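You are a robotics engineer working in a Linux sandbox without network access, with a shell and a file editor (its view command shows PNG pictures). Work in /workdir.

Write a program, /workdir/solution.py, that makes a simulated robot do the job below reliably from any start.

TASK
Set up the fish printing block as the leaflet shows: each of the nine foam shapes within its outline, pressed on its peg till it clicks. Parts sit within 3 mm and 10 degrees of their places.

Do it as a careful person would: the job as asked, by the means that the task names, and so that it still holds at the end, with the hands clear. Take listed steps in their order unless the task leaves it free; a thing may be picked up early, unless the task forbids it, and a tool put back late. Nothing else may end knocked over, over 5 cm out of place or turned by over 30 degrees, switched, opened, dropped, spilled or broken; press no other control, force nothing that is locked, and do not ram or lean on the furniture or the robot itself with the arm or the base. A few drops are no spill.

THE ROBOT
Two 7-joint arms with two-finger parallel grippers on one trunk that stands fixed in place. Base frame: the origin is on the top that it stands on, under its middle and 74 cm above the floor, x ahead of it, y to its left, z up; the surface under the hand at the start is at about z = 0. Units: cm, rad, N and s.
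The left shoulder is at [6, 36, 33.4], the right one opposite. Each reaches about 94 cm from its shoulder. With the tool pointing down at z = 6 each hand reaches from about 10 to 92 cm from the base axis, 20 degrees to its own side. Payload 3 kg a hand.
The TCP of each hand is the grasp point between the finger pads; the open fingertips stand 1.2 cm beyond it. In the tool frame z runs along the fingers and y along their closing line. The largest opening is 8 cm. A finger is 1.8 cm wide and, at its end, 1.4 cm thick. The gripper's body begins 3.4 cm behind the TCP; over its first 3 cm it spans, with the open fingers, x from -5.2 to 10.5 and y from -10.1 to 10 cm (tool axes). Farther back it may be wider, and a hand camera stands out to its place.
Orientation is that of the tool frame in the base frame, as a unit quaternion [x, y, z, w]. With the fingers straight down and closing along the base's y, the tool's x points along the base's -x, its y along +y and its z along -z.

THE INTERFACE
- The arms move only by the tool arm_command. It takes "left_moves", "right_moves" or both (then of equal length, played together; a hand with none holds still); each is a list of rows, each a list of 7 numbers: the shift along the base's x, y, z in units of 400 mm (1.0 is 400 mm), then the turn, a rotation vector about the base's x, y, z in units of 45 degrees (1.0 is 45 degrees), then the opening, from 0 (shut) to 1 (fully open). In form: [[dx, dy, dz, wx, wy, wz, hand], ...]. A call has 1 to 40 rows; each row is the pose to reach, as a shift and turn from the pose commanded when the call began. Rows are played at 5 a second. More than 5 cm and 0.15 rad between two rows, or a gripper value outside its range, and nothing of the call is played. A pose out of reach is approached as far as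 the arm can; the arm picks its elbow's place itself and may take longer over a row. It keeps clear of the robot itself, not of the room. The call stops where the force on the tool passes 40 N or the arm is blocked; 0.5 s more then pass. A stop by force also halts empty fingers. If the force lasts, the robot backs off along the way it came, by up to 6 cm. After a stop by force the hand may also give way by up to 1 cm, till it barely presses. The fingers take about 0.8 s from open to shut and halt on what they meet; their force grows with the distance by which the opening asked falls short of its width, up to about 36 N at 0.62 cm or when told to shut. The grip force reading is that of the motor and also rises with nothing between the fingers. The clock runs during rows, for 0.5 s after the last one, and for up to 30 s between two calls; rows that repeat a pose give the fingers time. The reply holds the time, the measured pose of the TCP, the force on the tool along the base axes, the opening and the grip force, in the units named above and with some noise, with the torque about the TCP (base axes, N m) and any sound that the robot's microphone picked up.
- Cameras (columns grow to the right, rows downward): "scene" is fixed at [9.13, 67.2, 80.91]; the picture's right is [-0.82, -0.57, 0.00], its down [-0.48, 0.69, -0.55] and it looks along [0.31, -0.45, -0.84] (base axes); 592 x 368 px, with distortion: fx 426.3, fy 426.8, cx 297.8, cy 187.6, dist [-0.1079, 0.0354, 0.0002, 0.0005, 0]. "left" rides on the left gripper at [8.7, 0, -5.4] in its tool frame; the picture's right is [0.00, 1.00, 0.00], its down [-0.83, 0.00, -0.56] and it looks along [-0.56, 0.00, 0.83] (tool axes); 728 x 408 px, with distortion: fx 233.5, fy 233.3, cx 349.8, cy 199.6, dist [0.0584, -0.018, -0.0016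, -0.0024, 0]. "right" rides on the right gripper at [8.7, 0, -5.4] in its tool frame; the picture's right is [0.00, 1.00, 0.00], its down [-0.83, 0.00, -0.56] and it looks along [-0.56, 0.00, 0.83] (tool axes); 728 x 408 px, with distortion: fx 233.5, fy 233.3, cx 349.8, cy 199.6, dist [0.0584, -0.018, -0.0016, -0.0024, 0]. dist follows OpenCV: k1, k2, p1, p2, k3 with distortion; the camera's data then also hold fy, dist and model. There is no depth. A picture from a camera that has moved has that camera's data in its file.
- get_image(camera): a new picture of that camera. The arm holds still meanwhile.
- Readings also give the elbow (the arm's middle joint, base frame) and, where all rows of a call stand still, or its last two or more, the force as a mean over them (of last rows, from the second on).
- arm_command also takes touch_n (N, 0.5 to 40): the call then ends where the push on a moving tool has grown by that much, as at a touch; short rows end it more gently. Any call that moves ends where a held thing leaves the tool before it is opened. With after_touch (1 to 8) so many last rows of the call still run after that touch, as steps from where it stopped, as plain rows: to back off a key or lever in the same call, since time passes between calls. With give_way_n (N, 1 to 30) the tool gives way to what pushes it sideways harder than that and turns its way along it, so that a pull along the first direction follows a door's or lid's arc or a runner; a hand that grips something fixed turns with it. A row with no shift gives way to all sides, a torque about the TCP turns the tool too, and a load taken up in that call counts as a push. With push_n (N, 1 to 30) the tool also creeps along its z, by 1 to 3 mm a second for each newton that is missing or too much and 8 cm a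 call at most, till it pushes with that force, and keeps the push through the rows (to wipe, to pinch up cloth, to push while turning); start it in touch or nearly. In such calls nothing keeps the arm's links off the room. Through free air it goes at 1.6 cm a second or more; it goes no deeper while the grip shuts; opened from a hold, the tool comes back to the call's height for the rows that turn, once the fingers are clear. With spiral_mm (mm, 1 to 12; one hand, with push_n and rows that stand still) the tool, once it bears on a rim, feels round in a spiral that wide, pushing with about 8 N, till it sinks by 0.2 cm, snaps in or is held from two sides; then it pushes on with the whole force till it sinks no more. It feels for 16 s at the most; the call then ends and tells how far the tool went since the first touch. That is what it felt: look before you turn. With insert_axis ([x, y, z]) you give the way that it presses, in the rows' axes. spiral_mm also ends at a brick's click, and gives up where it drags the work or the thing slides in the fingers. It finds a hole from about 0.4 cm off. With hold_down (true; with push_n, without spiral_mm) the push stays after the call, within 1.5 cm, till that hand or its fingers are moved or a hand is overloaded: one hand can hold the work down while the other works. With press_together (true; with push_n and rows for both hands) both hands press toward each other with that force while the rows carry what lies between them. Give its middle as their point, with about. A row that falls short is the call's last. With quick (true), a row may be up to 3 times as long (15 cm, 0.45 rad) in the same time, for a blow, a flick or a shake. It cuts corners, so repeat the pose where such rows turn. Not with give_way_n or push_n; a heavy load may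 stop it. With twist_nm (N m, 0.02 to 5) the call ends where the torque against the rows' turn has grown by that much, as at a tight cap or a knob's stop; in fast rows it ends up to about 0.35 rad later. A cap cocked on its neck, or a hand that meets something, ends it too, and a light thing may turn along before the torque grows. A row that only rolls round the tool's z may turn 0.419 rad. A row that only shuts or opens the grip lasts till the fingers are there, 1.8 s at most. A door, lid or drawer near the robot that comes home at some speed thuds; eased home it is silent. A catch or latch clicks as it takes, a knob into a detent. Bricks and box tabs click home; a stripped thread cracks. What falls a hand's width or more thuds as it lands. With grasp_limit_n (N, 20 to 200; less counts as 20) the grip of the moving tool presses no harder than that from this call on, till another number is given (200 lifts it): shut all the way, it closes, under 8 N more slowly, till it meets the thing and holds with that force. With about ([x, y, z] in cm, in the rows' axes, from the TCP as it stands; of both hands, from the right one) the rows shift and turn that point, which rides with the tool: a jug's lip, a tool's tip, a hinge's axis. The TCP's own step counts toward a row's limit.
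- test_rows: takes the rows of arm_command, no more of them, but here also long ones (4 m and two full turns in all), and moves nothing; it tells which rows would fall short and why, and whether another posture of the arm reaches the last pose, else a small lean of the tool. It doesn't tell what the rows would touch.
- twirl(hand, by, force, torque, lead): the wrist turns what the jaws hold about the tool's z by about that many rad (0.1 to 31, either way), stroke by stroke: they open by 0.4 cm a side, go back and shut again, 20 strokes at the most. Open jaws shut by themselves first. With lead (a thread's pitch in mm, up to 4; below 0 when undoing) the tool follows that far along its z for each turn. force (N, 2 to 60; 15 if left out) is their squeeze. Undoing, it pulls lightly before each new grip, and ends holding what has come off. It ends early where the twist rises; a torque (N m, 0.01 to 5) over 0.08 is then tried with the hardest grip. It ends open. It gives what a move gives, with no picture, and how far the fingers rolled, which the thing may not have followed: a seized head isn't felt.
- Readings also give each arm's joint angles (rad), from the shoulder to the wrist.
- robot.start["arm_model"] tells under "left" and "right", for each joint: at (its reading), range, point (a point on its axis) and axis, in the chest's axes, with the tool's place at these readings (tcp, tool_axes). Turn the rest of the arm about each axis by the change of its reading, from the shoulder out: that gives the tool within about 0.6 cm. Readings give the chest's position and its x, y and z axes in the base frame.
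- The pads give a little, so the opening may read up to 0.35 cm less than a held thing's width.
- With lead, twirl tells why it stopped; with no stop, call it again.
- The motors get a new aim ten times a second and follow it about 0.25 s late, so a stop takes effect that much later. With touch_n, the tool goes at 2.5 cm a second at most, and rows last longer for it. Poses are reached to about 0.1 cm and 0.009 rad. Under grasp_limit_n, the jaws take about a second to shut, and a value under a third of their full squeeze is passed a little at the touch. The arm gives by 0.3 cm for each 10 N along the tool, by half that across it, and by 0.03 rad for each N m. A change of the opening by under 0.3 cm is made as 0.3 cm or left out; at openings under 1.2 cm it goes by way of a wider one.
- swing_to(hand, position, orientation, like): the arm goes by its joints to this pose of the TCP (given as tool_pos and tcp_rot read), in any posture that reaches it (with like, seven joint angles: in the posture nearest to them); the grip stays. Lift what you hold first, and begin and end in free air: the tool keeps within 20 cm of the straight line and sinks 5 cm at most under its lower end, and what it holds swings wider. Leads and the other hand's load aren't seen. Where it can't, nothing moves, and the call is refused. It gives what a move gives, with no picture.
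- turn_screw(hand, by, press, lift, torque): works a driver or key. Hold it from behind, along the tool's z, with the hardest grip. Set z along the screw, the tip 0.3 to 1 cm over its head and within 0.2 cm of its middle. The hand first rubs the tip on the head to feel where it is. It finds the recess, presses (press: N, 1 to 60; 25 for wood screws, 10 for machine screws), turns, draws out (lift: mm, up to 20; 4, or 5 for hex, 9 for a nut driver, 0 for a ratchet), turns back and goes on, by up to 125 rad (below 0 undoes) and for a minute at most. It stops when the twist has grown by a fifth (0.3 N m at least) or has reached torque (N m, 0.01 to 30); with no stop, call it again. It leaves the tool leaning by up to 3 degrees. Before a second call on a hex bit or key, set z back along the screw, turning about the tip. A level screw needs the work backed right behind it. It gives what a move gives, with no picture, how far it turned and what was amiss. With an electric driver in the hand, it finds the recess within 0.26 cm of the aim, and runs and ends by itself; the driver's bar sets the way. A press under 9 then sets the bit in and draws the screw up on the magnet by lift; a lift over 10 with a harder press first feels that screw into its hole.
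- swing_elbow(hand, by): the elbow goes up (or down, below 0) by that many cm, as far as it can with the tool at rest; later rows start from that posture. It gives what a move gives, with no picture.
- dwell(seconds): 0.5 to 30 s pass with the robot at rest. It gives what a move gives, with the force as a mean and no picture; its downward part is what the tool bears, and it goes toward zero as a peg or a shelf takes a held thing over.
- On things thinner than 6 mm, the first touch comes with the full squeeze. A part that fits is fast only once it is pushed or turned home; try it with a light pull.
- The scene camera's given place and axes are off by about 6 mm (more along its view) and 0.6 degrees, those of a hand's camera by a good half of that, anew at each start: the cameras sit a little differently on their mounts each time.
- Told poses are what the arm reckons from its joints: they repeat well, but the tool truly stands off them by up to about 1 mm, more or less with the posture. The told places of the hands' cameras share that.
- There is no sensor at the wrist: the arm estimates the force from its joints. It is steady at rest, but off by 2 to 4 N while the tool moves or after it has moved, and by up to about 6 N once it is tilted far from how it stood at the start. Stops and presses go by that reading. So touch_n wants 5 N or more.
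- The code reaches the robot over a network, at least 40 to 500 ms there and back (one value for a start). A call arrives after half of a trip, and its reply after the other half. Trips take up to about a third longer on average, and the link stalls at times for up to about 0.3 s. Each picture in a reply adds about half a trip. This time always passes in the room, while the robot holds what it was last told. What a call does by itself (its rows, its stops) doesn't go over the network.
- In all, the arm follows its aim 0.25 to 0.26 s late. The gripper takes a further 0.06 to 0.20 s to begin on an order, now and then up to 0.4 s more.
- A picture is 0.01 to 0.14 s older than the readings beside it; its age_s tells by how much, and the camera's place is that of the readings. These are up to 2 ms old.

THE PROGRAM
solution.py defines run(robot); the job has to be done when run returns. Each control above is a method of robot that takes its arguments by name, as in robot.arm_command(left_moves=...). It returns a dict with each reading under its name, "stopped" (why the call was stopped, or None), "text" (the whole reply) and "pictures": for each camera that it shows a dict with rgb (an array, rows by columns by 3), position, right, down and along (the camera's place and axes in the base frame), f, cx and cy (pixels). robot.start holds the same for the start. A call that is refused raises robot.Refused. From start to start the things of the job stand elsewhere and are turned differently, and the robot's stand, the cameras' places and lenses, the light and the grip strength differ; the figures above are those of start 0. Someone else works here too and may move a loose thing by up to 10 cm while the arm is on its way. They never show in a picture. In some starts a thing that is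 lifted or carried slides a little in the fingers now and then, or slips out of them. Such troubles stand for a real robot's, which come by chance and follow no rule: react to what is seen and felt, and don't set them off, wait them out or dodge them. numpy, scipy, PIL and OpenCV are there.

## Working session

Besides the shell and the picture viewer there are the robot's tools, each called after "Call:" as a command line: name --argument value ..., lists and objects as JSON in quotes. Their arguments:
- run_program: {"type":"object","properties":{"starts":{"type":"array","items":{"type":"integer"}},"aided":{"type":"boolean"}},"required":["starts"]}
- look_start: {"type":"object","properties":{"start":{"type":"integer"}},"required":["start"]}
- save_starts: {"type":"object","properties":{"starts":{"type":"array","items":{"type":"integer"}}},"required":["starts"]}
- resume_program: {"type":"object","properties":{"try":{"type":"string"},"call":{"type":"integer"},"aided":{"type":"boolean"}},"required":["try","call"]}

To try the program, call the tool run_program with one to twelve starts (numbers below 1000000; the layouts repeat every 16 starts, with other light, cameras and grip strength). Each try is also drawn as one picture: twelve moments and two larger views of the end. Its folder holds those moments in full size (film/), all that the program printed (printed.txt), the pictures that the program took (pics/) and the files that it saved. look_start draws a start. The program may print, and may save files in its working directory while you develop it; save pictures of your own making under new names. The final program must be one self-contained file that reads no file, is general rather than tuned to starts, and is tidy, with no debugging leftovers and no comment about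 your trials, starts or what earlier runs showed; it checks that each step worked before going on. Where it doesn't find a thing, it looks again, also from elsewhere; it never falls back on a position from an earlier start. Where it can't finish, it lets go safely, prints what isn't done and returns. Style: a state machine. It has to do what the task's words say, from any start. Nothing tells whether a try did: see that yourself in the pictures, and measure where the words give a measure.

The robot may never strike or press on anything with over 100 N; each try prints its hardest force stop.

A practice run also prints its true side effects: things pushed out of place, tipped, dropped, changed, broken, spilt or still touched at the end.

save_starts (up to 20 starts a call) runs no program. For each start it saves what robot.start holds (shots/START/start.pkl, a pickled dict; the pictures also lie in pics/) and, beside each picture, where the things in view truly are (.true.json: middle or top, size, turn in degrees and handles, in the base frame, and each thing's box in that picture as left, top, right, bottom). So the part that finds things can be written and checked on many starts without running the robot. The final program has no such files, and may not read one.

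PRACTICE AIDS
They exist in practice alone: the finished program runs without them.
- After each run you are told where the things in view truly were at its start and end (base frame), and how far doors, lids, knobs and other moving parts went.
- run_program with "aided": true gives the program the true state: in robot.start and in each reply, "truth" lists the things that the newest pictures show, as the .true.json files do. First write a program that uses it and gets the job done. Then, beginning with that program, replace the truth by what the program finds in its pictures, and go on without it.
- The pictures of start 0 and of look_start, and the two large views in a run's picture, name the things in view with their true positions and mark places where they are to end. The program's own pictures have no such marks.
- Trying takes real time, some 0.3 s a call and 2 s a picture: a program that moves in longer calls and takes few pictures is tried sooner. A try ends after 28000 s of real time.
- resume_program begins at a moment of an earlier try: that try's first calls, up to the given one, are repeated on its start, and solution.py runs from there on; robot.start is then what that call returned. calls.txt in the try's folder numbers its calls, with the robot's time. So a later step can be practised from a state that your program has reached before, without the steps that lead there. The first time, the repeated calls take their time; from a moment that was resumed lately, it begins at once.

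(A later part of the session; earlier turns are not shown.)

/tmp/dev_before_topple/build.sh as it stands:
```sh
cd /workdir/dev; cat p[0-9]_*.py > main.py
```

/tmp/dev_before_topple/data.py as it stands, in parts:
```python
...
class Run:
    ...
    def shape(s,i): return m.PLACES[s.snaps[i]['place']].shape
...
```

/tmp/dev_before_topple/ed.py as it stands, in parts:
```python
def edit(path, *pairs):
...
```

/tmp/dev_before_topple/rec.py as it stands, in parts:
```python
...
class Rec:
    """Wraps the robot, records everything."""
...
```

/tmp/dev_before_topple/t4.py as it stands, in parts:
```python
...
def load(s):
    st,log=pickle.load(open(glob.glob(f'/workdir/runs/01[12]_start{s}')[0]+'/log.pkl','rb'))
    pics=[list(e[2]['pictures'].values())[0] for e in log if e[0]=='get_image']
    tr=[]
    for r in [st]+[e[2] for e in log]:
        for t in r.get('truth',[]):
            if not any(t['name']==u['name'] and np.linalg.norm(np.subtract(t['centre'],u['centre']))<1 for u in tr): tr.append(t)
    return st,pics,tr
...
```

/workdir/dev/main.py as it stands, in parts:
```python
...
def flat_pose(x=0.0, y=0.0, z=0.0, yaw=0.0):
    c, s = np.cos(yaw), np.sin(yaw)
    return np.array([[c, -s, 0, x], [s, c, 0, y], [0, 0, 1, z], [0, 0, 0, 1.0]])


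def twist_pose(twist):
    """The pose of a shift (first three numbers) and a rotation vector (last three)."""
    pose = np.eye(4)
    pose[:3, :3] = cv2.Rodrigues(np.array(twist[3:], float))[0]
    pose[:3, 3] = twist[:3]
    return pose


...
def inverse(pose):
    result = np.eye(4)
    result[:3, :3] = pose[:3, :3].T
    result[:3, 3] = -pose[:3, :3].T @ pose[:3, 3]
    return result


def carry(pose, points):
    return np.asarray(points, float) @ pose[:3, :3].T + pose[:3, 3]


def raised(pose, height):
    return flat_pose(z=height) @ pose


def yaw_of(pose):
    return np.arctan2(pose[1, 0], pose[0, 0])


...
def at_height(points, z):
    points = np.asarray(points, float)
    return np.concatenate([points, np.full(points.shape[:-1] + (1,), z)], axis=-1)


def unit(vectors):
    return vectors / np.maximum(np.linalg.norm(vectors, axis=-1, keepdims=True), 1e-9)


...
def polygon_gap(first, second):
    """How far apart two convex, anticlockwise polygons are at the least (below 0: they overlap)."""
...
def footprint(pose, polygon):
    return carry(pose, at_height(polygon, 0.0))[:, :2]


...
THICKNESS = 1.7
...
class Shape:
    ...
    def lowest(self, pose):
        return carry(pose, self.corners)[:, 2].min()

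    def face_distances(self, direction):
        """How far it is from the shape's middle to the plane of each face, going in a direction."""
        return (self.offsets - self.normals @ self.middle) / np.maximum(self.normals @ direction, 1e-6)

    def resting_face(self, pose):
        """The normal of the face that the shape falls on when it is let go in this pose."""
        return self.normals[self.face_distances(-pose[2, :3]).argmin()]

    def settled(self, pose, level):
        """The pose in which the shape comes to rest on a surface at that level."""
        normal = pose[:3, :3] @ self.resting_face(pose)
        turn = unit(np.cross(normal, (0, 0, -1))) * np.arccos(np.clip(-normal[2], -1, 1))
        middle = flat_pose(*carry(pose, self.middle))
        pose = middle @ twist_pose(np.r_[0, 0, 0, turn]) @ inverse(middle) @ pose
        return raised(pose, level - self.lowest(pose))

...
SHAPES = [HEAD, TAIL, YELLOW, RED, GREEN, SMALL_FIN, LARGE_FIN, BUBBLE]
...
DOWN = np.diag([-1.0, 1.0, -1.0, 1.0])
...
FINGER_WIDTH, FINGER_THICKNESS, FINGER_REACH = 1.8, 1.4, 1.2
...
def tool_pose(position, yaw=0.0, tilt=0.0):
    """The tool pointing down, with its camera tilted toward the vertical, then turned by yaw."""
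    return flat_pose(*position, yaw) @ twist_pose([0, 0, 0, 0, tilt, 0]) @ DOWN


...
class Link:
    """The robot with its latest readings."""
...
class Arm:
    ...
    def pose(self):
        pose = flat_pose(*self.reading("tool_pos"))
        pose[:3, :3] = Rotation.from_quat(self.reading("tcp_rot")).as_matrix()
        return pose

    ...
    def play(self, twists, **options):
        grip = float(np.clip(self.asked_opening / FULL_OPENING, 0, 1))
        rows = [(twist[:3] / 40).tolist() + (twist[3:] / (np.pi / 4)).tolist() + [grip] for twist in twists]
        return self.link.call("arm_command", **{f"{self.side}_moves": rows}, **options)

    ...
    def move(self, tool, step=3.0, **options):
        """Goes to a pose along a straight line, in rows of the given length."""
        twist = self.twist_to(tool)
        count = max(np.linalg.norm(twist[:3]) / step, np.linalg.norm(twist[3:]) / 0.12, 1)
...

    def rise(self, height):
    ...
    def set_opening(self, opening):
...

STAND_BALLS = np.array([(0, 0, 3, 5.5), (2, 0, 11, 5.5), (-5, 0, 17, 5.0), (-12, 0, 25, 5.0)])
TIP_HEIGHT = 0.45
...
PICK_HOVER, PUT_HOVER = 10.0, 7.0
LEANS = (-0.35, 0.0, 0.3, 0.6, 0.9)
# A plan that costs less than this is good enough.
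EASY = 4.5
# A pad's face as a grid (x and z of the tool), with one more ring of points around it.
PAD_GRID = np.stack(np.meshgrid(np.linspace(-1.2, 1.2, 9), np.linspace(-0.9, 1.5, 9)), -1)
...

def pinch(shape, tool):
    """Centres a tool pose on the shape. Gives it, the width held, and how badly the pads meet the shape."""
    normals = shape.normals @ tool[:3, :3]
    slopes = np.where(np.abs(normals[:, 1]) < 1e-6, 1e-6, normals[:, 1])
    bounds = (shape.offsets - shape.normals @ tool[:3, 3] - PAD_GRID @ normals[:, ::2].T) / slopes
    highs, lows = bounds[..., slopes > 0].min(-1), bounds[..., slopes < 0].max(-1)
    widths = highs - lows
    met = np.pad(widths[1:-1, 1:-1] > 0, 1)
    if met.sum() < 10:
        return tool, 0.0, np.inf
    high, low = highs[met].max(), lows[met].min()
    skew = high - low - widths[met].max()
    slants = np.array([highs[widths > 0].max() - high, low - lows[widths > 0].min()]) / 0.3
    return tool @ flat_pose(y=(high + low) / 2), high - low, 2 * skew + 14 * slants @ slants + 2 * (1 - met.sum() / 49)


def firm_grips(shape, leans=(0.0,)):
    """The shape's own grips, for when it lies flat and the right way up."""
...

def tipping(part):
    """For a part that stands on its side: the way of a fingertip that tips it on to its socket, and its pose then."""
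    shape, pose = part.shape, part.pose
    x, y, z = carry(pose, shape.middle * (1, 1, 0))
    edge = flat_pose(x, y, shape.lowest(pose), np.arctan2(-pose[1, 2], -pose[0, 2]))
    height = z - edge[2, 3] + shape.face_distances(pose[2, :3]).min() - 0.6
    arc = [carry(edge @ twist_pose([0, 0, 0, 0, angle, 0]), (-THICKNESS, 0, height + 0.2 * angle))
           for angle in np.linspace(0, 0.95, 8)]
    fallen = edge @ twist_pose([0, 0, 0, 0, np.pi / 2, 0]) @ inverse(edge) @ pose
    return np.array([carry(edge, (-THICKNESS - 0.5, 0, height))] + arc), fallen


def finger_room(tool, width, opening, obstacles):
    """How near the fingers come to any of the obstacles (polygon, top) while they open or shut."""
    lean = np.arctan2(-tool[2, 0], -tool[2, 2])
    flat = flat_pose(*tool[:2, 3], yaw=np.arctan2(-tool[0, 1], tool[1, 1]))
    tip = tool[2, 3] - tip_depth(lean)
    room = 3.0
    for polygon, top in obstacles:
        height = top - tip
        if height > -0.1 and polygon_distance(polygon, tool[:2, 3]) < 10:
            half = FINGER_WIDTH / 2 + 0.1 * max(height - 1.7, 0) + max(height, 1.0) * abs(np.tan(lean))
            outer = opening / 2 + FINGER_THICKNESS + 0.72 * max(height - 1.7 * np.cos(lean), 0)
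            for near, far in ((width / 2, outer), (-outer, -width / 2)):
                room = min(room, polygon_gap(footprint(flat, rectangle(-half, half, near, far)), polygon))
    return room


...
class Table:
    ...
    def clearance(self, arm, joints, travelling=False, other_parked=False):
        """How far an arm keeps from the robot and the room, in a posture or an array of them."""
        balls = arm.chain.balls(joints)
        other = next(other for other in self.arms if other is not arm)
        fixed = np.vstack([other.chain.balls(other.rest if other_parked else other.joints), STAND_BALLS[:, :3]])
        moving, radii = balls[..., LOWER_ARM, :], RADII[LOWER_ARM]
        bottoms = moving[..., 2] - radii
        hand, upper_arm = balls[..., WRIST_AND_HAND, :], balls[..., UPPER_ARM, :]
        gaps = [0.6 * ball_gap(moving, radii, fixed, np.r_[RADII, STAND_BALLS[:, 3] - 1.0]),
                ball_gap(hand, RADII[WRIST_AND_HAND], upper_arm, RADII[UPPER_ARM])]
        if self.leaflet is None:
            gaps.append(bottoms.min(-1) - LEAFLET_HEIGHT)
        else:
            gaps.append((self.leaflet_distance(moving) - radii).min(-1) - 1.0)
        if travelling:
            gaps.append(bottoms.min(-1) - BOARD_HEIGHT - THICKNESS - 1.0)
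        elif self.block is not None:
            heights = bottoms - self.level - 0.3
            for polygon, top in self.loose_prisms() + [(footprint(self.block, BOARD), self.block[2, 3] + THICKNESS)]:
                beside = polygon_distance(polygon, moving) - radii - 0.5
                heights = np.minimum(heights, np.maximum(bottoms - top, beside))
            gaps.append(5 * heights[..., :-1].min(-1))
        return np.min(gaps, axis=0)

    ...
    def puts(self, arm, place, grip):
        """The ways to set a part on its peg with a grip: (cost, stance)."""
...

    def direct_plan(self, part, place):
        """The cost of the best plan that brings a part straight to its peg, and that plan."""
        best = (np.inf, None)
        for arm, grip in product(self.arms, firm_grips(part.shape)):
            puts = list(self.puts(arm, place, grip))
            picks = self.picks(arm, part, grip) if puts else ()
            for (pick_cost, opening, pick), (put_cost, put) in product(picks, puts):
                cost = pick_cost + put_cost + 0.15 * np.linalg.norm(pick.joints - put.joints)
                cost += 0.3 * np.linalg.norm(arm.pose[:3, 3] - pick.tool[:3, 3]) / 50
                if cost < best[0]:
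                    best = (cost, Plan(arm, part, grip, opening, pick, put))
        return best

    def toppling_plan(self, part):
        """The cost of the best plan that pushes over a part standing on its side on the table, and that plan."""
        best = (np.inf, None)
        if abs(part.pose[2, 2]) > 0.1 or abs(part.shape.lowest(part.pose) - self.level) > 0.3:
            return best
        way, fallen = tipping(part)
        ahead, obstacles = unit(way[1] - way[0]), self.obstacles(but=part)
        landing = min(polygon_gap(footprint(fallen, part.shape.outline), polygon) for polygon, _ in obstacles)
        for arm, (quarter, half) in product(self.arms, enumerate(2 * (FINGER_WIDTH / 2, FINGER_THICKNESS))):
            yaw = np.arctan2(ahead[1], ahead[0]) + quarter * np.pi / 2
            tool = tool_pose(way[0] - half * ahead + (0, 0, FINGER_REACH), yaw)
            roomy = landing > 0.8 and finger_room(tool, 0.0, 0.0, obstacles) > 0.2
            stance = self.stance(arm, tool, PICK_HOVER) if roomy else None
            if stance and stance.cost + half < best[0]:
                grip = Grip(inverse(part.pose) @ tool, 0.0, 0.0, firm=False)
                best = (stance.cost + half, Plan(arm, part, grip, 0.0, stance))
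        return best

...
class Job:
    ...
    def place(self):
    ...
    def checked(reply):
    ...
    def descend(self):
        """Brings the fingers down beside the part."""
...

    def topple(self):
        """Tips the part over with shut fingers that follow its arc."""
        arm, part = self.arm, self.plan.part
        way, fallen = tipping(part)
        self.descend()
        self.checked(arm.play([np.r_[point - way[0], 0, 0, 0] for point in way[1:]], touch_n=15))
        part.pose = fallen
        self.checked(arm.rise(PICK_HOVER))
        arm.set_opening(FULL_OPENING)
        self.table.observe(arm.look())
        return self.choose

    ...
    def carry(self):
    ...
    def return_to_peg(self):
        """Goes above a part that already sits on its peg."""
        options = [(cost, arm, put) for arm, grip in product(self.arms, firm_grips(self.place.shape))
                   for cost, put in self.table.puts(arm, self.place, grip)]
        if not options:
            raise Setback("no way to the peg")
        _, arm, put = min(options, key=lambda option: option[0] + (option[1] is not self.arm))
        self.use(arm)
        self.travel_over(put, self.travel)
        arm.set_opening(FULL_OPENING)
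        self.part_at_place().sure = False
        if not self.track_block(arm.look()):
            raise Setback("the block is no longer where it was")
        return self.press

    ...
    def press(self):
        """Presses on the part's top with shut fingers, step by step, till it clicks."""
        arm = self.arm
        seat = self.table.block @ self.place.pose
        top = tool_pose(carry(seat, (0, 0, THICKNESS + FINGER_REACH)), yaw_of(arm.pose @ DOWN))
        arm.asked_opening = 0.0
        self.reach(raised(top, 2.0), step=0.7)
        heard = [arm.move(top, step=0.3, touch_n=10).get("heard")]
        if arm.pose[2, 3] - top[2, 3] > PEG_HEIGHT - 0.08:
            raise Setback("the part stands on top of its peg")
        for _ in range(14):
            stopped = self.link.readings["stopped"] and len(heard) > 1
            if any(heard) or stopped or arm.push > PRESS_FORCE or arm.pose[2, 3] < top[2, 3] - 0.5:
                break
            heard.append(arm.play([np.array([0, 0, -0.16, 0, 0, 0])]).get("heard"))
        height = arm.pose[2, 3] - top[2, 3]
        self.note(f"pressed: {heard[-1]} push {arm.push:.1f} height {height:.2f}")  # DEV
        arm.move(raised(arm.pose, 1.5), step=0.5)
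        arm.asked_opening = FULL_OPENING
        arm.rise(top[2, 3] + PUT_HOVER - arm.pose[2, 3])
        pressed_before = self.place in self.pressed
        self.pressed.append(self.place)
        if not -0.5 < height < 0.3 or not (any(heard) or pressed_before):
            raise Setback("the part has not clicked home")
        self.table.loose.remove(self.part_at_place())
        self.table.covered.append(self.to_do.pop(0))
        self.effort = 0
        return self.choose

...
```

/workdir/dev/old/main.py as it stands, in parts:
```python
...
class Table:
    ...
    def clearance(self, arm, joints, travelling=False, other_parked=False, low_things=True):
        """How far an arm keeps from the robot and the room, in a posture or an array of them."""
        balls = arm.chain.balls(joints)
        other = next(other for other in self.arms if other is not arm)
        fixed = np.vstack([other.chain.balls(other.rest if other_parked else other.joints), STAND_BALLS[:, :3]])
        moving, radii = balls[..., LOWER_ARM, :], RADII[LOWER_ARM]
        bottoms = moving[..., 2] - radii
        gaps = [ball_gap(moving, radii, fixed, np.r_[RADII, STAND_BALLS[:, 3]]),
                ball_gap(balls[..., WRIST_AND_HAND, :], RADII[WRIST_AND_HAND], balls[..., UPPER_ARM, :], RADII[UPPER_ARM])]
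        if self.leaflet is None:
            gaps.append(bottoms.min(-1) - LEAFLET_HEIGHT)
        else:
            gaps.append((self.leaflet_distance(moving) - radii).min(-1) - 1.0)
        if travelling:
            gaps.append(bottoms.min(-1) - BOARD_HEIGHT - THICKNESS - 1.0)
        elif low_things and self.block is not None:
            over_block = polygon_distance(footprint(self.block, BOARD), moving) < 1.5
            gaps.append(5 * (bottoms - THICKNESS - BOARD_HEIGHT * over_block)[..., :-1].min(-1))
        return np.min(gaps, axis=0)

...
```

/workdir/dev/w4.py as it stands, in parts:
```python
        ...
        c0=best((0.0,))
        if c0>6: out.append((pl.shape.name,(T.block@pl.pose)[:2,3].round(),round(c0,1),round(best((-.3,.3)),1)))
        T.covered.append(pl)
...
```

View /workdir/pics/a.png

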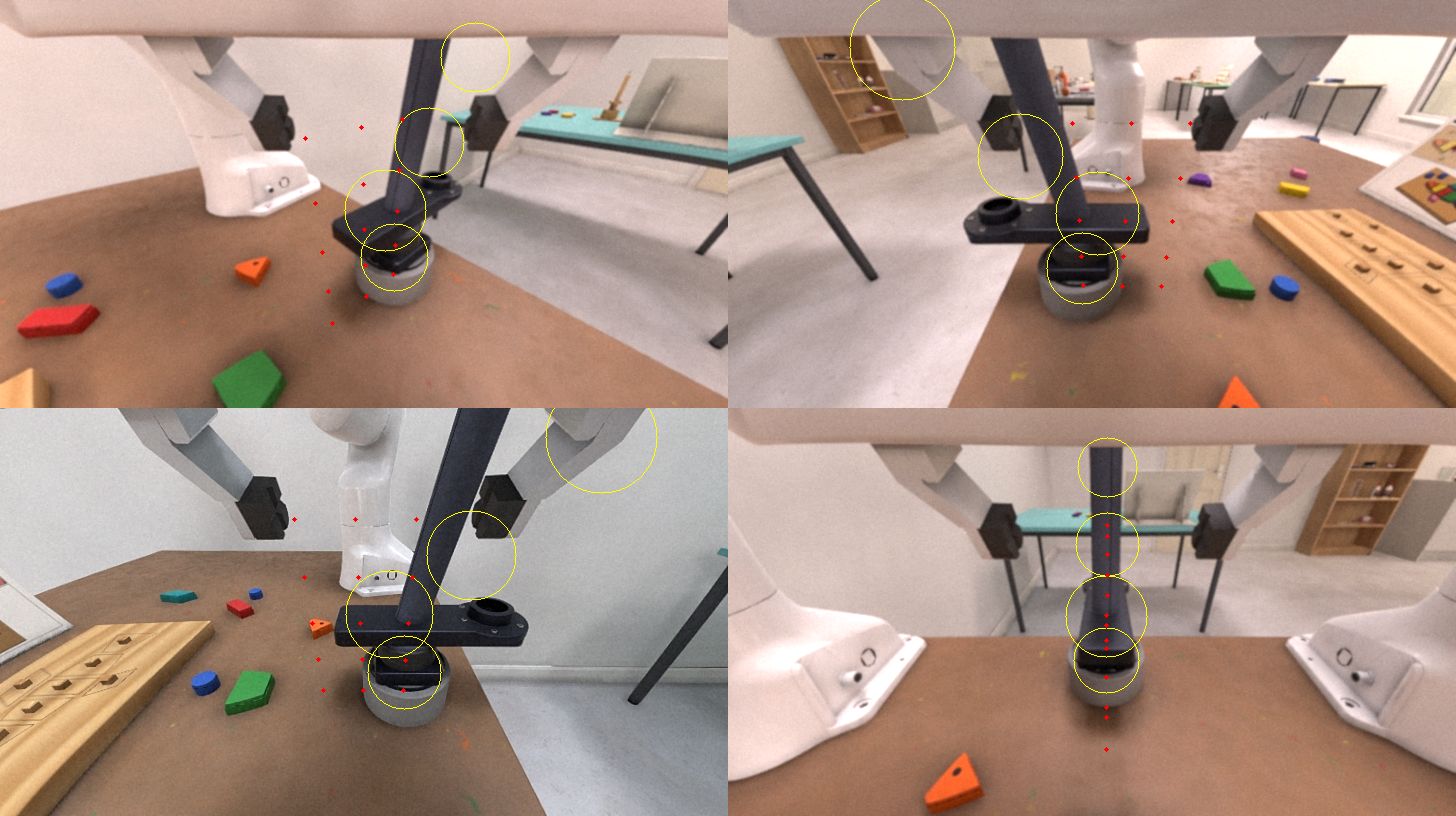

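```bash
cd /workdir/dev; grep -n -A12 "436.6 s  red stripe" ../runs/021_start51/notes.txt | cut -c1-150; python - <<'EOF'
import pickle
start,log=pickle.load(open('/workdir/runs/021_start51/log.pkl','rb'))
for i,(n,k,r) in enumerate(log):
    if not isinstance(r,str) and 436<r.get('t',0)<450: print(i,n,r['t'],r['left_tool_pos'],r['left_ft_force'],r['left_opening'],len(k.get('left_moves',[])))
EOF
head -5 ../runs/021_start51/calls.txt; grep -n " 44[0-9]\.[0-9]" ../runs/021_start51/calls.txt | cut -c1-100
```

```text
201: 436.6 s  red stripe: left aside False at [ 40.4 -24.6   1.2] grip 0.0 leans -0.00 9.00
202- 436.6 s  approach
203-   pic 268
204- 440.5 s  lying: sure True share 0.98 socket 0.00
205- 440.5 s  topple
206-   pic 274
207- 449.9 s  choose
208- 449.9 s  red stripe: left aside False at [ 40.1 -25.    0. ] grip 0.0 leans -0.00 -0.00
209- 449.9 s  approach
210-   pic 276
211- 451.1 s  lying: sure False share 0.30 socket 0.00
212- 451.1 s  choose
213- 451.1 s  examine
264 swing_to 436.6 [44.69, -23.43, 13.21] [-1.2, 0.4, 0.4] 6.53 0
266 swing_to 439.2 [42.63, -22.34, 13.08] [-1.8, -0.5, -1.0] 6.53 0
267 arm_command 440.5 [42.63, -22.35, 13.07] [-1.7, -0.5, -1.0] 8.01 2
269 arm_command 442.4 [42.63, -22.39, 6.08] [-1.6, 0.4, 0.9] 0.0 5
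270 arm_command 444.3 [42.57, -22.28, 3.05] [-1.9, -0.8, 0.4] 0.0 4
271 arm_command 446.5 [40.59, -24.37, 3.75] [-0.9, 0.5, -0.1] 0.0 8
272 arm_command 448.2 [40.57, -24.33, 13.72] [-0.6, 0.0, -0.2] 0.0 5
273 arm_command 449.9 [40.57, -24.36, 13.75] [-0.7, 0.2, -0.3] 8.01 2
1 1.2 s arm_command
2 2.3 s arm_command
3 4.1 s swing_to
4 6.0 s swing_to
5 6.2 s get_image
268:268 440.5 s arm_command
269:269 440.6 s get_image
270:270 442.4 s arm_command
271:271 444.3 s arm_command
272:272 446.5 s arm_command
273:273 448.2 s arm_command
274:274 449.9 s arm_command
```

```bash
cd /workdir/dev; cat > ../solution.py <<'EOF'
import sys, pickle; sys.path.insert(0, '/workdir/dev')
import main as m, numpy as np
from rec import Rec
np.set_printoptions(precision=2,suppress=True)
def run(robot):
    start,log=pickle.load(open('/workdir/runs/021_start51/log.pkl','rb'))
    robot=Rec(robot,False); robot.start={**start,**robot.start,'pictures':start['pictures']}
    link=m.Link(robot); a=m.Arm(link,'left'); a.asked_opening=0
    rows=np.array(log[271][1]['left_moves'])[:,:3]*40; p0=a.pose.copy()
    d=m.unit(rows[0]); rows=list(rows)+[rows[-1]+d*k*0.4 for k in (1,2,3)]
    out=[]
    for r in rows:
        a.move(m.flat_pose(*r)@p0)
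        t=[t for t in robot.r.get_image(camera='left')['truth'] if t['name']=='red stripe']
        tip=a.pose[:3,3]-p0[:3,3]
        out.append((round(tip@d,2),round(a.pose[2,3]-1.2,2),t and (round((t[0]['centre']-p0[:3,3])@d,2),t[0]['centre'][2],t[0]['tilt'])))
    print(*out,sep='\n')
    a.rise(10)
EOF
```

```text
(no output)
```

Call:
resume_program --try "021_start51" --call 271 --aided true

```text
start 51: the program ran to its end; ended at 458 s after 23 calls; force stops 0; side effects: none; picture: runs/023_start51/film.png
truly, at the start (base frame, cm): printing block middle [36.9, 0.6, 1.7], turned -97.0 degrees; fish head middle [39.4, -20.8, 0.9], turned -73.0 degrees; yellow stripe middle [39.2, 24.8, 0.9], turned 22.0 degrees; red stripe middle [20.9, -21.1, 0.9], turned -84.0 degrees; green stripe middle [20.2, -9.8, 0.9], turned -121.0 degrees; fish tail middle [20.8, 10.8, 0.9], turned 5.0 degrees; large fin middle [19.9, -0.8, 0.9], turned 22.0 degrees; small fin middle [47.7, 37.2, 0.9], turned -118.0 degrees; bubble middle [50.0, -18.9, 0.9], turned -151.0 degrees; bubble middle [30.1, -39.2, 0.9], turned 13.0 degrees; printing block leaflet middle [65.9, -10.2, 13.3], turned -92.0 degrees
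truly, at the end (base frame, cm): printing block middle [36.9, 0.6, 1.7], turned -97.0 degrees; fish head middle [37.7, 7.2, 3.5], turned -96.0 degrees; yellow stripe middle [37.3, 3.6, 3.5], turned -97.0 degrees; red stripe middle [40.4, -24.6, 1.2], turned 46.0 degrees; green stripe middle [20.2, -9.8, 0.9], turned -121.0 degrees; fish tail middle [36.0, -7.6, 3.5], turned -96.0 degrees; large fin middle [19.9, -0.8, 0.9], turned 22.0 degrees; small fin middle [47.7, 37.2, 0.9], turned -118.0 degrees; bubble middle [30.1, -39.2, 0.9], turned 13.0 degrees; printing block leaflet middle [65.9, -10.2, 13.3], turned -92.0 degrees
(np.float64(0.55), np.float64(1.81), (np.float64(2.27), 1.2, 90))
(np.float64(0.71), np.float64(2.03), (np.float64(2.48), 1.2, 90))
(np.float64(1.1), np.float64(2.31), (np.float64(2.84), 1.2, 90))
(np.float64(1.4), np.float64(2.39), (np.float64(3.12), 1.2, 90))
(np.float64(1.67), np.float64(2.56), (np.float64(3.19), 1.2, 90))
(np.float64(2.11), np.float64(2.51), (np.float64(3.19), 1.2, 90))
(np.float64(2.46), np.float64(2.67), (np.float64(3.19), 1.2, 90))
(np.float64(2.88), np.float64(2.53), (np.float64(3.19), 1.2, 90))
(np.float64(3.23), np.float64(2.58), (np.float64(3.19), 1.2, 90))
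(np.float64(3.61), np.float64(2.53), (np.float64(3.19), 1.2, 90))
(np.float64(3.99), np.float64(2.58), (np.float64(3.19), 1.2, 90))
```

```bash
cd /workdir/dev; cat > ../solution.py <<'EOF'
import sys, pickle; sys.path.insert(0, '/workdir/dev')
import main as m, numpy as np
from rec import Rec
np.set_printoptions(precision=2,suppress=True)
def run(robot):
    start,log=pickle.load(open('/workdir/runs/021_start51/log.pkl','rb')); S=pickle.load(open('/workdir/runs/021_start51/snaps.pkl','rb'))[268]
    robot=Rec(robot,False); robot.start={**start,**robot.start,'pictures':start['pictures']}
    link=m.Link(robot); a=m.Arm(link,'left'); a.asked_opening=0
    pose=[p for i,p,s in S['loose'] if m.SHAPES[i] is m.RED][0]; shape=m.RED
    x,y,z=m.carry(pose,shape.middle*(1,1,0)); edge=m.flat_pose(x,y,shape.lowest(pose),np.arctan2(-pose[1,2],-pose[0,2])); H=2.4
    arc=np.array([m.carry(edge@m.twist_pose([0,0,0,0,t,0]),(-0.65,0,H)) for t in np.linspace(0,0.9,7)])
    tool=a.pose.copy(); tool[:3,3]=arc[0]+edge[:3,0]*0.9+(0,0,1.2)
    a.rise(2); a.move(m.raised(tool,1.0)); r=a.move(m.raised(tool,-0.2),step=0.3); print(a.pose[:3,3]-tool[:3,3],r['left_ft_force'])
    p0=m.raised(tool,-0.2)
    for p in arc:
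        r=a.move(m.flat_pose(*(p-arc[0]))@p0)
        t=[t for t in robot.r.get_image(camera='left')['truth'] if t['name']=='red stripe']
        print(m.carry(m.inverse(edge),a.pose[:3,3])-(0.9,0,1.2),r['left_ft_force'],t and (m.carry(m.inverse(edge),t[0]['centre']),t[0]['tilt']))
    a.rise(8); a.set_opening(8)
    tr=robot.r.get_image(camera='left')['truth']; print([t for t in tr if t['name']=='red stripe'])
    # slide the block
    B=S['block']; tool=m.tool_pose(m.carry(B,(-5,-6,1.2)),m.yaw_of(B)+np.pi/2); a.move(m.flat_pose(*tool[:2,3],12,m.yaw_of(B)+np.pi/2)@m.DOWN); a.move(m.raised(tool,1)); r=a.move(m.raised(tool,-0.5),step=0.3,touch_n=10)
    print(a.pose[:3,3]-tool[:3,3],r['left_ft_force'])
    for f in (10,20):
        r=a.play([np.array([-k*.5,0,0,0,0,0]) for k in range(1,9)],push_n=f); print(r['left_tool_pos'],r['left_ft_force'],r['stopped'])
        print([(t['centre'],t['yaw']) for t in robot.r.get_image(camera='left')['truth'] if t['name']=='printing block'])
    a.rise(10)
EOF
```

```text
(no output)
```

Call:
resume_program --try "021_start51" --call 271 --aided true

```text
start 51: the program ran to its end; ended at 471 s after 28 calls; force stops 2, the hardest at 40 N; side effects: none; picture: runs/024_start51/film.png
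truly, at the start (base frame, cm): printing block middle [36.9, 0.6, 1.7], turned -97.0 degrees; fish head middle [39.4, -20.8, 0.9], turned -73.0 degrees; yellow stripe middle [39.2, 24.8, 0.9], turned 22.0 degrees; red stripe middle [20.9, -21.1, 0.9], turned -84.0 degrees; green stripe middle [20.2, -9.8, 0.9], turned -121.0 degrees; fish tail middle [20.8, 10.8, 0.9], turned 5.0 degrees; large fin middle [19.9, -0.8, 0.9], turned 22.0 degrees; small fin middle [47.7, 37.2, 0.9], turned -118.0 degrees; bubble middle [50.0, -18.9, 0.9], turned -151.0 degrees; bubble middle [30.1, -39.2, 0.9], turned 13.0 degrees; printing block leaflet middle [65.9, -10.2, 13.3], turned -92.0 degrees
truly, at the end (base frame, cm): printing block middle [36.9, 0.6, 1.7], turned -97.0 degrees; fish head middle [37.7, 7.2, 3.5], turned -96.0 degrees; yellow stripe middle [37.3, 3.6, 3.5], turned -97.0 degrees; red stripe middle [41.5, -23.3, 0.9], turned -141.0 degrees; green stripe middle [20.2, -9.8, 0.9], turned -121.0 degrees; fish tail middle [36.0, -7.6, 3.5], turned -96.0 degrees; large fin middle [19.9, -0.8, 0.9], turned 22.0 degrees; small fin middle [47.7, 37.2, 0.9], turned -118.0 degrees; bubble middle [50.0, -18.9, 0.9], turned -151.0 degrees; bubble middle [30.1, -39.2, 0.9], turned 13.0 degrees; printing block leaflet middle [65.9, -10.2, 13.3], turned -92.0 degrees
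[ 0.08 -0.07  0.  ] [1.0, -0.9, 2.9]
[-0.65  0.05  2.41] [0.7, -1.3, 5.0] (array([-0.87, -0.06,  1.15]), 90)
[-0.35  0.04  2.44] [0.8, 0.0, 10.0] (array([-0.73, -0.07,  1.25]), 83)
[0.26 0.05 2.46] [-1.2, -1.9, 11.8] (array([-0.38,  0.  ,  1.35]), 69)
[0.57 0.05 2.39] [-2.7, -5.3, 14.0] (array([-0.17, -0.07,  1.45]), 62)
[1.   0.04 2.28] [-4.0, -6.5, 16.4] (array([ 0.12, -0.07,  1.45]), 51)
[ 0.53 -0.44  0.78] [-0.4, 0.8, -0.9] (array([-1.65, -0.13,  0.85]), 0)
[1.69 0.08 1.99] [-1.2, 0.1, 0.8] (array([-1.65, -0.13,  0.85]), 0)
[{'name': 'red stripe', 'centre': [41.5, -23.3, 0.9], 'size': [2.4, 5.6, 1.7], 'yaw': -141.0, 'tilt': 0, 'foot_top_z': [0.0, 1.7]}]
   14 arm_c l t 466.5 [31.52, 6.11, 3.84] F [-2.1, -0.8, 3.8] op 8.01 0.0 {'stopped in row 5 (left hand)': 'the force on the tool changed by as much as was asked; the commanded p'}
[ 0.03 -0.04 -0.01] [-2.1, -0.8, 3.8]
   15 arm_c l t 467.9 [30.41, 6.11, 3.85] F [-0.8, 0.6, 0.8] op 8.01 0.2 {'stopped in row 4 (left hand)': 'the force on the tool passed its limit at 40 N (the readings are from '}
[30.41, 6.11, 3.85] [-0.8, 0.6, 0.8] stopped in row 4 (left hand): the force on the tool passed its limit at 40 N (the readings are from after the stop); the commanded pose is now the measured one
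[([36.9, 0.6, 1.7], -97.0)]
   16 arm_c l t 469.3 [29.96, 6.07, 3.84] F [-2.1, -0.3, 6.2] op 7.99 0.1 {'stopped in row 3 (left hand)': 'the force on the tool passed its limit at 40 N (the readings are from '}
[29.96, 6.07, 3.84] [-2.1, -0.3, 6.2] stopped in row 3 (left hand): the force on the tool passed its limit at 40 N (the readings are from after the stop); the commanded pose is now the measured one
[([36.9, 0.6, 1.7], -97.0)]
```

```bash
cd /workdir/dev; cat > e.py <<'EOF'
from ed import edit
edit('p1_model.py',
(('    def face_distances(self','    def settled('),
'''    def resting_face(self, pose):
        """The normal of the face that the shape falls on when it is let go in this pose."""
        downward = np.maximum(-self.normals @ pose[2, :3], 1e-6)
        return self.normals[((self.offsets - self.normals @ self.middle) / downward).argmin()]

'''))
edit('p4_plan.py',
('STAND_BALLS = np.array([(0, 0, 3, 5.5), (2, 0, 11, 5.5), (-5, 0, 17, 5.0), (-12, 0, 25, 5.0)])',
 '''STAND_BALLS = np.array([(0, 0, 3, 5.0), (4.4, 1.3, 10, 2.4), (4.4, -1.3, 10, 2.4), (0, 0, 10, 3.5), (-7, 0, 10, 4.5)]
                       + [(1.9 - 0.17 * z, 0, z, 3.0) for z in range(15, 60, 4)])'''),
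('STAND_BALLS[:, 3] - 1.0]','STAND_BALLS[:, 3]]'),
(('def tipping(part):','def finger_room('),
'''def tipping(part):
    """For a part that stands on its side: the arc of a spot on its top as it tips on to its socket; its pose then."""
    shape, pose = part.shape, part.pose
    x, y, z = carry(pose, shape.middle * (1, 1, 0))
    edge = flat_pose(x, y, shape.lowest(pose), np.arctan2(-pose[1, 2], -pose[0, 2]))
    _, along, heights = carry(inverse(edge) @ pose, at_height(shape.outline, 0.0)).T
    top = along[heights > heights.max() - 0.1]
    spot = (-0.65, np.clip(0, top.min(), top.max()), heights.max())
    balance = np.arctan2(THICKNESS / 2, z - edge[2, 3])
    arc = [carry(edge @ twist_pose([0, 0, 0, 0, angle, 0]), spot) for angle in np.linspace(0, balance + 0.25, 8)]
    return np.array(arc), edge @ twist_pose([0, 0, 0, 0, np.pi / 2, 0]) @ inverse(edge) @ pose


'''),
(('        way, fallen = tipping(part)\n','            if stance and stance.cost + half'),
'''        arc, fallen = tipping(part)
        ahead, obstacles = -part.pose[:3, 2] * (1, 1, 0), self.obstacles(but=part)
        landing = min(polygon_gap(footprint(fallen, part.shape.outline), polygon) for polygon, _ in obstacles)
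        for arm, (quarter, half) in product(self.arms, enumerate(2 * (FINGER_WIDTH / 2, FINGER_THICKNESS))):
            yaw = np.arctan2(ahead[1], ahead[0]) + quarter * np.pi / 2
            tool, last = (tool_pose(spot + half * ahead + (0, 0, FINGER_REACH), yaw) for spot in arc[[0, -1]])
            roomy = landing > 0.8 and finger_room(raised(last, -0.4), 0.0, 0.0, obstacles) > 0.2
            stance = self.stance(arm, tool, PICK_HOVER) if roomy else None
'''),
('''    def direct_plan(self, part, place):''','''    def grips_for(self, place):
        """The grips with which a part can be set on its peg; leaning ones only where no upright one will do."""
        for leans in ((0.0,), (-0.3, 0.3)):
            grips = firm_grips(place.shape, leans)
            if any(cost < CRAMPED for arm, grip in product(self.arms, grips) for cost, _ in self.puts(arm, place, grip)):
                return grips
        return firm_grips(place.shape, (0.0, -0.3, 0.3))

    def direct_plan(self, part, place):'''),
('product(self.arms, firm_grips(part.shape)):','product(self.arms, self.grips_for(place)):'),
('''# A plan that costs less than this is good enough.
EASY = 4.5
''','''# A plan that costs less than the first is good enough; a stance that costs more than the second is a last resort.
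EASY, CRAMPED = 4.5, 6.0
'''),
)
edit('p5_job.py',
(('    def topple(self):','        part.pose = fallen'),
'''    def topple(self):
        """Tips the part over with shut fingers that press lightly on its top and follow its arc."""
        arm, part = self.arm, self.plan.part
        arc, fallen = tipping(part)
        self.descend()
        self.checked(arm.play([np.r_[spot - arc[0] - (0, 0, 0.25), 0, 0, 0] for spot in arc]))
'''),
('product(self.arms, firm_grips(self.place.shape))','product(self.arms, self.table.grips_for(self.place))'),
('''        top = tool_pose(carry(seat, (0, 0, THICKNESS + FINGER_REACH)), yaw_of(arm.pose @ DOWN))
''','''        top = fingertips_on(carry(seat, (0, 0, THICKNESS)), arm.pose)
'''))
edit('p4_plan.py',
('''def pinch(shape, tool):''','''def bearing_of(tool):
    """The yaw and the lean of a tool pose."""
    return np.arctan2(-tool[0, 1], tool[1, 1]), np.arctan2(-tool[2, 0], -tool[2, 2])


def fingertips_on(point, like):
    """A tool pose turned like another, with the lowest part of its fingertips at the point."""
    yaw, lean = bearing_of(like)
    lean = lean if abs(lean) > 0.15 else 0.0
    return tool_pose(point, yaw, lean) @ flat_pose(-np.sign(lean) * FINGER_WIDTH / 2, 0, -FINGER_REACH)


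def pinch(shape, tool):'''),
('''    lean = np.arctan2(-tool[2, 0], -tool[2, 2])
    flat = flat_pose(*tool[:2, 3], yaw=np.arctan2(-tool[0, 1], tool[1, 1]))
''','''    yaw, lean = bearing_of(tool)
    flat = flat_pose(*tool[:2, 3], yaw=yaw)
'''))
EOF
python e.py; sh devsol.sh; python lint.py; python - <<'EOF'
import main as m, numpy as np
np.set_printoptions(precision=2,suppress=True)
for lean in(-.3,0,.3):
    t=m.tool_pose((0,0,0),0.7,lean); print(m.bearing_of(t)); T=m.fingertips_on((0,0,0),t); print(m.carry(T,[(-.9,0,1.2),(.9,0,1.2)]))
EOF
sed -i 's/best((-.3,.3))/best((-.3,.3))/' w4.py; for i in 1 2; do timeout 550 python w4.py $i 160 > /tmp/w4_$i.txt 2>&1 & done; wait; cat /tmp/w4_?.txt | sed 's/np.float64//g; s/array//g' | cut -c1-200 | grep "inf, inf\|^n"
```

```text
used once: []
undefined: []
long: [1304]
(np.float64(0.7), np.float64(0.3))
[[ 1.32  1.11 -0.53]
 [ 0.    0.    0.  ]]
(np.float64(0.7), np.float64(-0.0))
[[ 0.69  0.58  0.  ]
 [-0.69 -0.58  0.  ]]
(np.float64(0.7), np.float64(-0.3))
[[ 0.    0.    0.  ]
 [-1.32 -1.11 -0.53]]
16 [21.  2.] [('bubble', ([10., -0.]), inf, inf), ('bubble', ([12.,  3.]), (8.2), (1.3))]
17 [16. -6.] [('red stripe', ([16., -6.]), (6.6), (1.3)), ('green stripe', ([16., -2.]), inf, inf), ('large fin', ([11., -6.]), inf, inf)]
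31 [ 19. -16.] [('head', ([ 16., -22.]), inf, (0.8)), ('bubble', ([ 11., -24.]), inf, inf), ('bubble', ([ 10., -20.]), inf, (1.2))]
31 [ 18. -17.] [('head', ([ 15., -22.]), inf, (0.8)), ('bubble', ([ 10., -25.]), inf, inf), ('bubble', ([  9., -21.]), inf, (1.4))]
17 [17. -0.] [('yellow stripe', ([17., -3.]), inf, inf), ('red stripe', ([17., -0.]), inf, inf), ('green stripe', ([17.,  3.]), inf, inf), ('large fin', ([12., -0.]), inf, inf)]
21 [18. 16.] [('large fin', ([15., 20.]), inf, inf), ('bubble', ([ 8., 16.]), (8.3), (2.3))]
31 [15. -6.] [('yellow stripe', ([14., -9.]), inf, inf), ('red stripe', ([15., -6.]), inf, inf), ('green stripe', ([17., -3.]), inf, inf), ('large fin', ([11., -4.]), inf, inf), ('bubble', ([  7., -10
n 160 bad 14 with lean 7
31 [16. -4.] [('yellow stripe', ([15., -6.]), inf, inf), ('red stripe', ([16., -4.]), inf, inf), ('green stripe', ([18., -0.]), (9.4), inf), ('large fin', ([12., -1.]), inf, inf), ('bubble', ([ 8., -8
17 [15. -3.] [('yellow stripe', ([15., -6.]), inf, (6.2)), ('red stripe', ([15., -3.]), inf, inf), ('green stripe', ([14.,  1.]), inf, inf), ('large fin', ([10., -3.]), inf, inf)]
31 [13. -6.] [('yellow stripe', ([12., -9.]), inf, inf), ('red stripe', ([13., -6.]), inf, inf), ('green stripe', ([15., -3.]), inf, inf), ('large fin', ([10., -4.]), inf, inf), ('bubble', ([  6., -15
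31 [19. -2.] [('large fin', ([15.,  0.]), inf, inf), ('bubble', ([10., -7.]), (6.8), (1.5))]
31 [15. -6.] [('yellow stripe', ([14., -8.]), inf, inf), ('red stripe', ([15., -6.]), inf, inf), ('green stripe', ([17., -2.]), inf, inf), ('large fin', ([11., -3.]), inf, inf)]
16 [20.  5.] [('bubble', ([9., 2.]), inf, inf)]
20 [17. -4.] [('red stripe', ([17., -4.]), inf, (6.6)), ('green stripe', ([15., -7.]), inf, inf), ('small fin', ([12., -2.]), inf, inf)]
31 [19. -2.] [('large fin', ([16.,  1.]), inf, inf)]
n 160 bad 15 with lean 8
```

```bash
cd /workdir/dev; cat > e.py <<'EOF'
from ed import edit
edit('p4_plan.py',
('np.arctan2(-tool[0, 1], tool[1, 1]), np.arctan2(-tool[2, 0], -tool[2, 2])','np.arctan2(-tool[0, 1], tool[1, 1]), np.arctan2(tool[2, 0], -tool[2, 2])'),
('flat_pose(-np.sign(lean) * FINGER_WIDTH / 2, 0, -FINGER_REACH)','flat_pose(np.sign(lean) * FINGER_WIDTH / 2, 0, -FINGER_REACH)'))
EOF
python e.py; sh build.sh; cat > ../solution.py <<'EOF'
import sys, pickle; sys.path.insert(0, '/workdir/dev')
import main as m, numpy as np
from rec import Rec
np.set_printoptions(precision=2,suppress=True)
def run(robot):
    start,log=pickle.load(open('/workdir/runs/021_start51/log.pkl','rb')); S=pickle.load(open('/workdir/runs/021_start51/snaps.pkl','rb'))[268]
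    robot=Rec(robot,False); robot.start={**start,**robot.start,'pictures':start['pictures']}
    link=m.Link(robot); a=m.Arm(link,'left'); a.asked_opening=2.4; a.rise(9)
    B=S['block']; yaw=m.yaw_of(B)+np.pi/2; tool=m.tool_pose(m.carry(B,(0.4,4.7,1.2+0.2)),yaw)
    a.move(m.raised(tool,8)); a.move(m.raised(tool,1.5)); r=a.move(tool,step=0.3,touch_n=10); print(a.pose[:3,3]-tool[:3,3],r['left_ft_force'])
    a.set_opening(0); print(a.opening)
    for f in range(4):
        r=a.play([np.array([k*.25,0,0,0,0,0]) for k in range(1,8)]+[np.array([1.75,0,0,0,0,0])]); print(r['left_tool_pos'],r['left_ft_force'],r['stopped'],a.opening)
        print([(t['centre'],t['yaw']) for t in robot.r.get_image(camera='left')['truth'] if t['name']=='printing block'])
    a.set_opening(2.4); a.rise(10)
EOF
```

```text
(no output)
```

Call:
resume_program --try "021_start51" --call 271 --aided true

```text
start 51: the program ran to its end; ended at 468 s after 15 calls; force stops 0; side effects: none; picture: runs/025_start51/film.png
truly, at the start (base frame, cm): printing block middle [36.9, 0.6, 1.7], turned -97.0 degrees; fish head middle [39.4, -20.8, 0.9], turned -73.0 degrees; yellow stripe middle [39.2, 24.8, 0.9], turned 22.0 degrees; red stripe middle [20.9, -21.1, 0.9], turned -84.0 degrees; green stripe middle [20.2, -9.8, 0.9], turned -121.0 degrees; fish tail middle [20.8, 10.8, 0.9], turned 5.0 degrees; large fin middle [19.9, -0.8, 0.9], turned 22.0 degrees; small fin middle [47.7, 37.2, 0.9], turned -118.0 degrees; bubble middle [50.0, -18.9, 0.9], turned -151.0 degrees; bubble middle [30.1, -39.2, 0.9], turned 13.0 degrees; printing block leaflet middle [65.9, -10.2, 13.3], turned -92.0 degrees
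truly, at the end (base frame, cm): printing block middle [43.6, 0.6, 1.7], turned -96.0 degrees; fish head middle [44.3, 7.2, 3.5], turned -96.0 degrees; yellow stripe middle [43.9, 3.6, 3.5], turned -96.0 degrees; red stripe middle [41.0, -23.9, 1.2], turned 45.0 degrees; green stripe middle [20.2, -9.8, 0.9], turned -121.0 degrees; fish tail middle [42.7, -7.6, 3.5], turned -96.0 degrees; large fin middle [19.9, -0.8, 0.9], turned 22.0 degrees; small fin middle [47.7, 37.2, 0.9], turned -118.0 degrees; bubble middle [50.0, -18.9, 0.9], turned -151.0 degrees; bubble middle [30.1, -39.2, 0.9], turned 13.0 degrees; printing block leaflet middle [65.9, -10.2, 13.3], turned -92.0 degrees
[0.01 0.   0.06] [-1.6, 0.8, 0.5]
0.88
[43.05, -0.28, 4.02] [-5.4, 0.6, 1.0] None 0.88
[([38.3, 0.6, 1.7], -96.0)]
[44.92, -0.27, 4.0] [-4.7, 0.4, 0.1] None 0.88
[([40.1, 0.6, 1.7], -96.0)]
[46.69, -0.33, 4.0] [-6.3, -0.6, 0.1] None 0.88
[([41.8, 0.6, 1.7], -96.0)]
[48.51, -0.35, 3.99] [-4.5, 0.3, -0.2] None 0.88
[([43.6, 0.6, 1.7], -96.0)]
```

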